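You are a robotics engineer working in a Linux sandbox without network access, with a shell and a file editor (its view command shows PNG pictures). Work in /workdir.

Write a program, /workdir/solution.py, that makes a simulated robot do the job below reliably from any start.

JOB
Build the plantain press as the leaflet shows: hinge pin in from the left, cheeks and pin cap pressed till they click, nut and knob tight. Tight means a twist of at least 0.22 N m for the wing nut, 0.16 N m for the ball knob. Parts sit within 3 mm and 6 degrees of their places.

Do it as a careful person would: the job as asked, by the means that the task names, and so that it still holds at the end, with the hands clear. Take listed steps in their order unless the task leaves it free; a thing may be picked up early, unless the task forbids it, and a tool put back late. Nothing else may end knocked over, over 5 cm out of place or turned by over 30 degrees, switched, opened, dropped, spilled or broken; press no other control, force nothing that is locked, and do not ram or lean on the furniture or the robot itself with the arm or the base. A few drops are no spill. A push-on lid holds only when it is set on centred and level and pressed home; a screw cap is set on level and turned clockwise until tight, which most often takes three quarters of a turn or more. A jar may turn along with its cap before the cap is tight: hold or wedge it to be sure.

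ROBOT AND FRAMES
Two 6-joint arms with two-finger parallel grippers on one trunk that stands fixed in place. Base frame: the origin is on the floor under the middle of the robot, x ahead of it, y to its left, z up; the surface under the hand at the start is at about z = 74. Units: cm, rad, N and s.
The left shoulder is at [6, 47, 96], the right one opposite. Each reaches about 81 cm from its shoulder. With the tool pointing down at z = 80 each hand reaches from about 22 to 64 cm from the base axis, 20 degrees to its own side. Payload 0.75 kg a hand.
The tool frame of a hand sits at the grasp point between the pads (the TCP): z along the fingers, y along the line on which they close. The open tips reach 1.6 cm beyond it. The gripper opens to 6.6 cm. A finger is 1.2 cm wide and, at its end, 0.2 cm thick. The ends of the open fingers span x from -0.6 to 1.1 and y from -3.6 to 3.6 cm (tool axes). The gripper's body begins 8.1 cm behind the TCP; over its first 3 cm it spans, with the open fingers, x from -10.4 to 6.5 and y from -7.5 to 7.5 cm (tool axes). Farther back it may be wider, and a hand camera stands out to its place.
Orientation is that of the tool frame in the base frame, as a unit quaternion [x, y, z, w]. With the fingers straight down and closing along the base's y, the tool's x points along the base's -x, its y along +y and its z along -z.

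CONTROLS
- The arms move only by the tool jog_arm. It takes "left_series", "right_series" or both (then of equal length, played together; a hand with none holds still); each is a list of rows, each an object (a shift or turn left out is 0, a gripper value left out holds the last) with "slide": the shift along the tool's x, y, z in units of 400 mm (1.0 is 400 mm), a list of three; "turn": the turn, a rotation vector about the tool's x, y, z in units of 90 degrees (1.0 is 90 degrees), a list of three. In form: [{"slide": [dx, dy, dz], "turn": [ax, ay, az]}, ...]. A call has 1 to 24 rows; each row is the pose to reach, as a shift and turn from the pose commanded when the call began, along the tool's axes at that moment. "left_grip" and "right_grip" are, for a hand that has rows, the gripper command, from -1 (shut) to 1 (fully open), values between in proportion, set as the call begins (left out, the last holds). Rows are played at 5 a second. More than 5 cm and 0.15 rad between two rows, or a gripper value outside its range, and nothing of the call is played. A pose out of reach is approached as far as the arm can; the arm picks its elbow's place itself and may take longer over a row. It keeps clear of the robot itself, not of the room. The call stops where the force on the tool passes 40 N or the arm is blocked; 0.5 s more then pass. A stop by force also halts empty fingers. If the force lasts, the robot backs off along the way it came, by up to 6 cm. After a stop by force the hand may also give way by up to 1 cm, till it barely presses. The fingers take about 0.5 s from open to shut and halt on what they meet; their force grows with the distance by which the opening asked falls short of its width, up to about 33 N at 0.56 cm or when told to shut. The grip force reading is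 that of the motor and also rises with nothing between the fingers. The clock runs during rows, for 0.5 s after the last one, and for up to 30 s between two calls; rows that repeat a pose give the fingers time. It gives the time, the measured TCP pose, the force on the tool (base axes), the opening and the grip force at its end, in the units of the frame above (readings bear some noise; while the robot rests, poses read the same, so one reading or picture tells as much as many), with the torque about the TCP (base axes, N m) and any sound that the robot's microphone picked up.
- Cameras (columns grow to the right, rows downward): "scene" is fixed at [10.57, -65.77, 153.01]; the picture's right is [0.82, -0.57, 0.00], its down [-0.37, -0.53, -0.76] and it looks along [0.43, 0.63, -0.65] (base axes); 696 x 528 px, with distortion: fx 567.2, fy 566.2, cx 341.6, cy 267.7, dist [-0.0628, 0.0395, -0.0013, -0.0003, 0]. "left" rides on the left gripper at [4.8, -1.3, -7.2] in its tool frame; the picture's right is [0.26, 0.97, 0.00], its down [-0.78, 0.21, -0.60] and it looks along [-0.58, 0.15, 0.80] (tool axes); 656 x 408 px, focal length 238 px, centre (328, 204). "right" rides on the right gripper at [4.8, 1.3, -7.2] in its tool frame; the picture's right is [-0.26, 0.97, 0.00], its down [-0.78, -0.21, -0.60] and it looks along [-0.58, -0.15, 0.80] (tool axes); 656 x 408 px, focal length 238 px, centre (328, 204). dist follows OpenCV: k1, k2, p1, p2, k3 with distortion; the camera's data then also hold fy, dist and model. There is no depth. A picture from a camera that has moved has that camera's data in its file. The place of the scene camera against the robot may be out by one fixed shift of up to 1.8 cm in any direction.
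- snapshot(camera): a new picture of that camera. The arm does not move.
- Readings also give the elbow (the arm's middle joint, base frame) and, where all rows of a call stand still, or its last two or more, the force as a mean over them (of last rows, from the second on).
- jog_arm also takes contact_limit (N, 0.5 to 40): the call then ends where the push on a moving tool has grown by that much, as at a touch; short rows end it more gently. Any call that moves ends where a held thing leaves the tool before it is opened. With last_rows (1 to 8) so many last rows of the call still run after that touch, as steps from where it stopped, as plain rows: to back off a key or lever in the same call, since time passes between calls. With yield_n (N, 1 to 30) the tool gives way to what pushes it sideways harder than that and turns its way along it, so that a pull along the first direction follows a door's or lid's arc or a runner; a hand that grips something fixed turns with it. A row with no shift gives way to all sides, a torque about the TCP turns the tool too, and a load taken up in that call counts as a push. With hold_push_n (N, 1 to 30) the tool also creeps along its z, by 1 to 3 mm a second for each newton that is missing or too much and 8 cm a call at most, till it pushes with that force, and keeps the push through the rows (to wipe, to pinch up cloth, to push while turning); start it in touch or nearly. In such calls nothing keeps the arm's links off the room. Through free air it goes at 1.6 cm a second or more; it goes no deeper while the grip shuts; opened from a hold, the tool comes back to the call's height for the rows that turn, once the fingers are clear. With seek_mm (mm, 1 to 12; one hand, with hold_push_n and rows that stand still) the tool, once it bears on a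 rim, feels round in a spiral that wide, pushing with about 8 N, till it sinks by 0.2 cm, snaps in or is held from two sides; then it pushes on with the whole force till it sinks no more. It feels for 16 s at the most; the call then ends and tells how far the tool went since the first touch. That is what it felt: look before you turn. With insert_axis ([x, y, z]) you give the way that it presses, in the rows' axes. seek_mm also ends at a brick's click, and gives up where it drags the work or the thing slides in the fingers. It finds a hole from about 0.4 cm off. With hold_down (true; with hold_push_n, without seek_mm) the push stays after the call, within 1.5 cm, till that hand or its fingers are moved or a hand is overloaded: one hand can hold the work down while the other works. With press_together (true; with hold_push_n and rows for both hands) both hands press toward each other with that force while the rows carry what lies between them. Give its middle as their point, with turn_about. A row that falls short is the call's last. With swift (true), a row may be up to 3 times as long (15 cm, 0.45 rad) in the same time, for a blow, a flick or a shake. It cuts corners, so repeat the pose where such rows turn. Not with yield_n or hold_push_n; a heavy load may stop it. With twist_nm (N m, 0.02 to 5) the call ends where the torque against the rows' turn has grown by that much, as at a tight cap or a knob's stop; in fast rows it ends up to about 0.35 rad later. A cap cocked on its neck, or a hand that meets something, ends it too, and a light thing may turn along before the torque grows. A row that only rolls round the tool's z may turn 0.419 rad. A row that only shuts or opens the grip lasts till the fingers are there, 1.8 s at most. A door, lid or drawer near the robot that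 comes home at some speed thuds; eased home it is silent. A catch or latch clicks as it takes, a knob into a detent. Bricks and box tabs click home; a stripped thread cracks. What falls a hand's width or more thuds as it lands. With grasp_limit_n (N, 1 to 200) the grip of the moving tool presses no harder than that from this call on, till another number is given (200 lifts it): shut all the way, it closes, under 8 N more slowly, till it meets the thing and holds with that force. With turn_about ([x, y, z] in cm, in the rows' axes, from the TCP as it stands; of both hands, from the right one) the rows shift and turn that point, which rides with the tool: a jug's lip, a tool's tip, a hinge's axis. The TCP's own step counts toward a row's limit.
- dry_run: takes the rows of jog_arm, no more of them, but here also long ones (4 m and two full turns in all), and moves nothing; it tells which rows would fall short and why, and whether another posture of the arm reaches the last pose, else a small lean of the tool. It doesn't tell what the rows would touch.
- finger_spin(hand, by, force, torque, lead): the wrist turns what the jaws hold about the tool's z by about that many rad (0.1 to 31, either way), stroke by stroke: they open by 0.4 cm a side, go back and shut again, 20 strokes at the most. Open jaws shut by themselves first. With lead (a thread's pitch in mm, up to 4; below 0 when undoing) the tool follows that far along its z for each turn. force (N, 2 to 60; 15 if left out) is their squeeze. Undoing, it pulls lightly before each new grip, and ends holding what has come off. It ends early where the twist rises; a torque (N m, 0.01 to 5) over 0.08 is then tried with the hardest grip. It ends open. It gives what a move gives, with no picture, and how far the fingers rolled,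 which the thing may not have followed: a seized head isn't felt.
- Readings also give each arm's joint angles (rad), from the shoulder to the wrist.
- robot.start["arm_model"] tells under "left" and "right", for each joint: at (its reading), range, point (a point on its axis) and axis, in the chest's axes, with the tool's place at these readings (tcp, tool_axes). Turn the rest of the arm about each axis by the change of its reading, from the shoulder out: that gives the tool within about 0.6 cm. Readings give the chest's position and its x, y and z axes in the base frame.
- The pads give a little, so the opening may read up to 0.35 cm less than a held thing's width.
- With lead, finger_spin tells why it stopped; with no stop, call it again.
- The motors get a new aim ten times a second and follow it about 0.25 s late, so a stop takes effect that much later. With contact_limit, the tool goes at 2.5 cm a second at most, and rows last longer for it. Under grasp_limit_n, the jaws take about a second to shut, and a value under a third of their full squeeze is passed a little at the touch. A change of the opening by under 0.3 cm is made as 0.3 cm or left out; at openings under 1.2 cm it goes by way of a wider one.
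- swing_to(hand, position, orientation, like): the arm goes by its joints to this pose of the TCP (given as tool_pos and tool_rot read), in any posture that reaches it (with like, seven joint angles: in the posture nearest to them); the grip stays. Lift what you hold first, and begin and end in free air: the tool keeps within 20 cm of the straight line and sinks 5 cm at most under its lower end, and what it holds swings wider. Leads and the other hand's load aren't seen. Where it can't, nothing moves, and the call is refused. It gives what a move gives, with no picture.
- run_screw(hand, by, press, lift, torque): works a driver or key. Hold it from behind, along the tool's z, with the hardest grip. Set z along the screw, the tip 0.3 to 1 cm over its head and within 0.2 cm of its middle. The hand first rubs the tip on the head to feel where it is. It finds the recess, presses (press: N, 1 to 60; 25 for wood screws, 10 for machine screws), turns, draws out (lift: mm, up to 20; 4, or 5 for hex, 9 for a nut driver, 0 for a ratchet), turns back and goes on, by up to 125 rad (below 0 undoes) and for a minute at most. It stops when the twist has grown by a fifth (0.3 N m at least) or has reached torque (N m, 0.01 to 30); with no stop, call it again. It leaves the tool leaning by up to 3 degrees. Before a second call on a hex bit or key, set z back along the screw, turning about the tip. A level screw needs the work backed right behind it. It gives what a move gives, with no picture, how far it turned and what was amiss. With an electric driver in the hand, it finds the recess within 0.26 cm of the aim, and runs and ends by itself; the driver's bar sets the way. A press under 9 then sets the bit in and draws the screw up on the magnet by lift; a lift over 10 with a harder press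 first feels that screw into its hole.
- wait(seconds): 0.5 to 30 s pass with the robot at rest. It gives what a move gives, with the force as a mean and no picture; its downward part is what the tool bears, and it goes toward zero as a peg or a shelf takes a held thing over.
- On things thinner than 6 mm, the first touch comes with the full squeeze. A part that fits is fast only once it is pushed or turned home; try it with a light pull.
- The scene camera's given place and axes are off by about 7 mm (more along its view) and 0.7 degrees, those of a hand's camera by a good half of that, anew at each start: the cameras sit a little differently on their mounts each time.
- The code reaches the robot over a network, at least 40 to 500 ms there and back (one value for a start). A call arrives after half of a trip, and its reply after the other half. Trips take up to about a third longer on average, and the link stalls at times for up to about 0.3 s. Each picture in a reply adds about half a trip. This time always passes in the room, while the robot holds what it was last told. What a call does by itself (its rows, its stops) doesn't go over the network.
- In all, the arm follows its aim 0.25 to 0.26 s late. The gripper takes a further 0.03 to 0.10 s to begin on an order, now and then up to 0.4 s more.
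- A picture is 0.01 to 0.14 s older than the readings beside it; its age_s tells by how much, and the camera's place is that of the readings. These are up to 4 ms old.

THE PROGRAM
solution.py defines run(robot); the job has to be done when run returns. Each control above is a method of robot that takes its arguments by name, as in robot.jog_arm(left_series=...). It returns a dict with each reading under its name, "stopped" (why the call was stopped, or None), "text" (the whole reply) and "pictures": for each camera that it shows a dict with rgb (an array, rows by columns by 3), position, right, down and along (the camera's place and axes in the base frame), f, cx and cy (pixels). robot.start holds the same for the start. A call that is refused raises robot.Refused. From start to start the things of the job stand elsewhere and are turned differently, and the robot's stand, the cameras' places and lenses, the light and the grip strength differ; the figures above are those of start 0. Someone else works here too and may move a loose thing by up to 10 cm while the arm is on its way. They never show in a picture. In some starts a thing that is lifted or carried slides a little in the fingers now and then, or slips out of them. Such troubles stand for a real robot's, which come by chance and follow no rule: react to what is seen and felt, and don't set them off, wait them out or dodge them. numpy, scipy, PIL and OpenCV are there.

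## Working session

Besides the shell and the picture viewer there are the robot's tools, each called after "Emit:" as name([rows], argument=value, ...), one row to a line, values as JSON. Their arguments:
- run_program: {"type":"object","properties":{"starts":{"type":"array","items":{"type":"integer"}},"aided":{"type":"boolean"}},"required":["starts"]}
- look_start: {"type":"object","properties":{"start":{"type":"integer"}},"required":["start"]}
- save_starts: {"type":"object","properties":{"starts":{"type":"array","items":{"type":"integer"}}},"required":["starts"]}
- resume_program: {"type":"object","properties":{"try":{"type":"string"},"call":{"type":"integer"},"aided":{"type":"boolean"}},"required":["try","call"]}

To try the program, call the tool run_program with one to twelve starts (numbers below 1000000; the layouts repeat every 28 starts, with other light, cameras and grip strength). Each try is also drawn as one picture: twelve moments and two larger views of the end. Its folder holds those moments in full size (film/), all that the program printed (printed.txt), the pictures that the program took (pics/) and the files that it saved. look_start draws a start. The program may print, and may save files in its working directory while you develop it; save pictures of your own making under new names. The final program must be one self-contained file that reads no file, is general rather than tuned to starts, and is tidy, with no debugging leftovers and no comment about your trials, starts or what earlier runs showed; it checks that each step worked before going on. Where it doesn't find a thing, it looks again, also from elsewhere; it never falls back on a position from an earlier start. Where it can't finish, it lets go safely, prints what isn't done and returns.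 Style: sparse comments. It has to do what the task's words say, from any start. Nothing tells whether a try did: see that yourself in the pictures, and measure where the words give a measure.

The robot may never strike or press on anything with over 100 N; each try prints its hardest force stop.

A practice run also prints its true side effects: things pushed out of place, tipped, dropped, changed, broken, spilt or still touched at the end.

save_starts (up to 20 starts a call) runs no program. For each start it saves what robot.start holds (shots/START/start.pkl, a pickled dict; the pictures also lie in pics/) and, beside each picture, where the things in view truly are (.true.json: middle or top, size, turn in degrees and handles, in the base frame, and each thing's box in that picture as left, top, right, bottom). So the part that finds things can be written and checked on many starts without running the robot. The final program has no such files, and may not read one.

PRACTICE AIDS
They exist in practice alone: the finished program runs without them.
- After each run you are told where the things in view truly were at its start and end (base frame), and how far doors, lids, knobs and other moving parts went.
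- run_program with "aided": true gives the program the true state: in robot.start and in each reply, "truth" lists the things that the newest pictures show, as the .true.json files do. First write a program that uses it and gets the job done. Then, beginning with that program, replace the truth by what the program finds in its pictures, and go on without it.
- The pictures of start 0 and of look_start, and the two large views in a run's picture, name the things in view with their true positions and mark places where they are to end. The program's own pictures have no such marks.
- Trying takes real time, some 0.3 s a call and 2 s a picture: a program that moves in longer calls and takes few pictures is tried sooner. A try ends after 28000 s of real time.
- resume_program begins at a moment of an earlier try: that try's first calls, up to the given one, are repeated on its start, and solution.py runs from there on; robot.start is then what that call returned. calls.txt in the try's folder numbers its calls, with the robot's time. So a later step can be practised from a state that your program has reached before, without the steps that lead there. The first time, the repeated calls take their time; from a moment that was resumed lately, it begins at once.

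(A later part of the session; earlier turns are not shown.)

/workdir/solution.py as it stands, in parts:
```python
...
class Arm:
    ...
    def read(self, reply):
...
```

View /workdir/runs/080_start114/film.png

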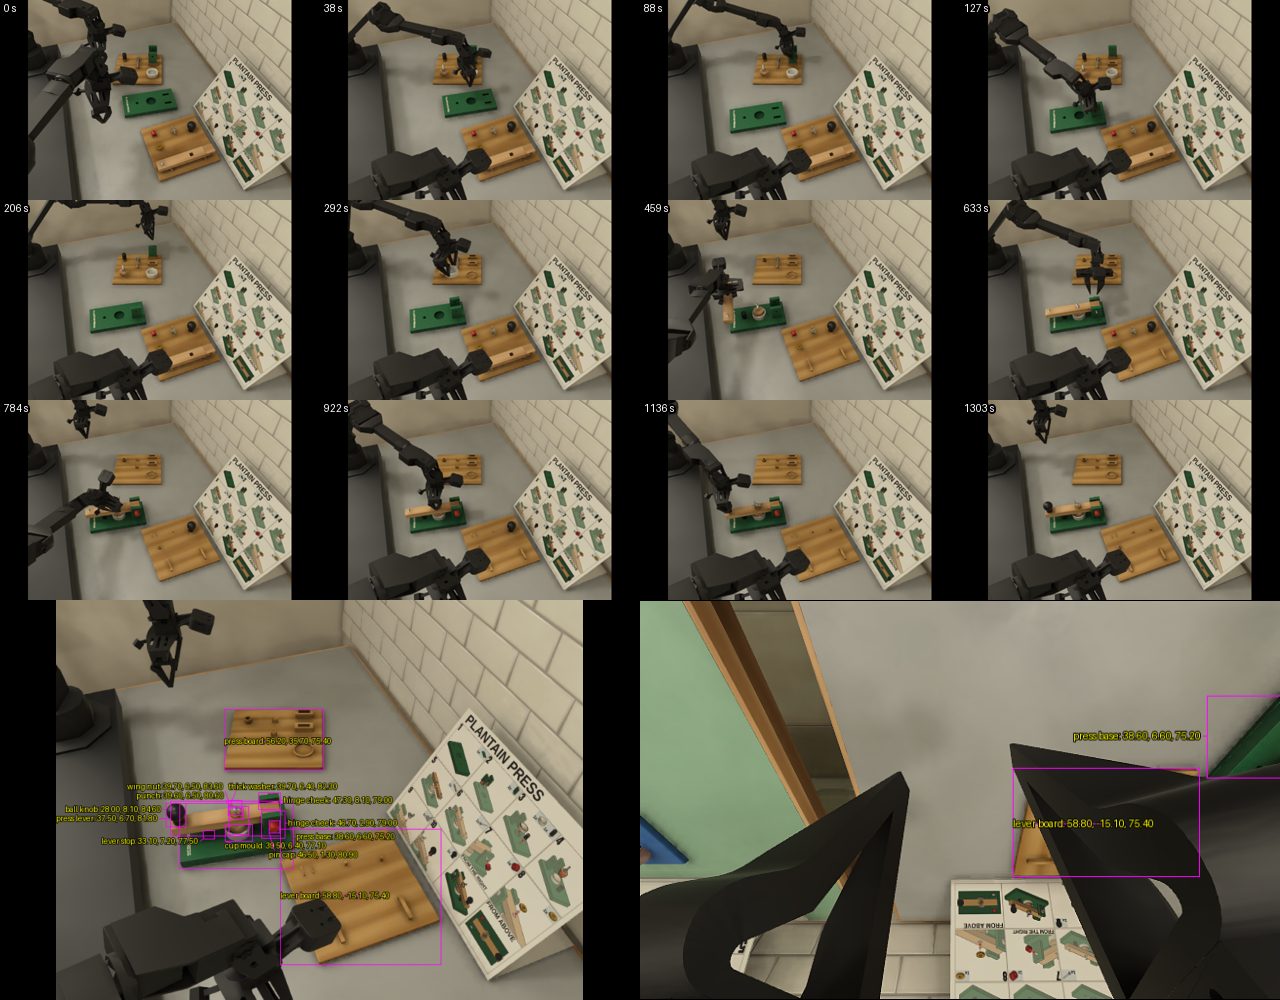

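```bash
cd /workdir && cmp solution.py final_080.py && echo same && python3 lint.py; wc -l solution.py; python3 -c "import ast;ast.parse(open('solution.py').read());print('ok')"; grep -n "open(\|truth\|pickle\|imwrite\|np.load\|np.save" solution.py | head; ls runs | tail -15
```

```text
same
undefined []
1772 lines; longest 130
1772 solution.py
ok
079_start97
079_start98
079_start99
080_start104
080_start105
080_start106
080_start107
080_start108
080_start109
080_start110
080_start111
080_start112
080_start113
080_start114
080_start115
```

```bash
cd /workdir && for d in runs/080_*; do echo "== $d"; cat $d/printed.txt; done; grep -n "#" solution.py | head -40
```

```text
== runs/080_start104
The press is built.
== runs/080_start105
The press is built.
== runs/080_start106
The press is built.
== runs/080_start107
The press is built.
== runs/080_start108
The press is built.
== runs/080_start109
The press is built.
== runs/080_start110
Trouble: the right cheek does not go all the way in
Trouble: the punch is not where it was
Trouble: the pin has left the fingers
The press is built.
== runs/080_start111
The press is built.
== runs/080_start112
The press is built.
== runs/080_start113
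The press is built.
== runs/080_start114
Trouble: the right cheek has not clicked
The press is built.
== runs/080_start115
The press is built.
182:# Part: its board, its place on that board, its place on the base.
196:# Part: the part that it goes onto, and where on that one.
220:# Colours: log(red / green), log(blue / green) and log brightness against the table's, with their spreads.
960:# How far a held part may have sunk, and by how much it may have swivelled.
967:# Part: hand, point to pinch, width there, heading of the hand, turns that leave it alike, the way it goes in,
968:# how far from its seat it is let go, and the rims on that way: how far from the seat each is met, and by which point.
984:# The share of its edges that a part must show, where that differs from the others'.
986:# Where a part that has fallen over is pinched, if not at its usual point.
988:# Hand: the face on the hinge's axis that it pushes, and its heading, lean, opening and pushing point for that.
992:# Where to try next when a part misses its hole: along the camera's line of sight, and across it.
1406:            # Downward, the shoulder alone makes the last move, for joints that stick don't keep in step.
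1599:            # Drawn up by the nut, the punch meets the lever before its stem can wedge there.
1705:        # Only the fingers can set the punch's stem square to the lever.
```

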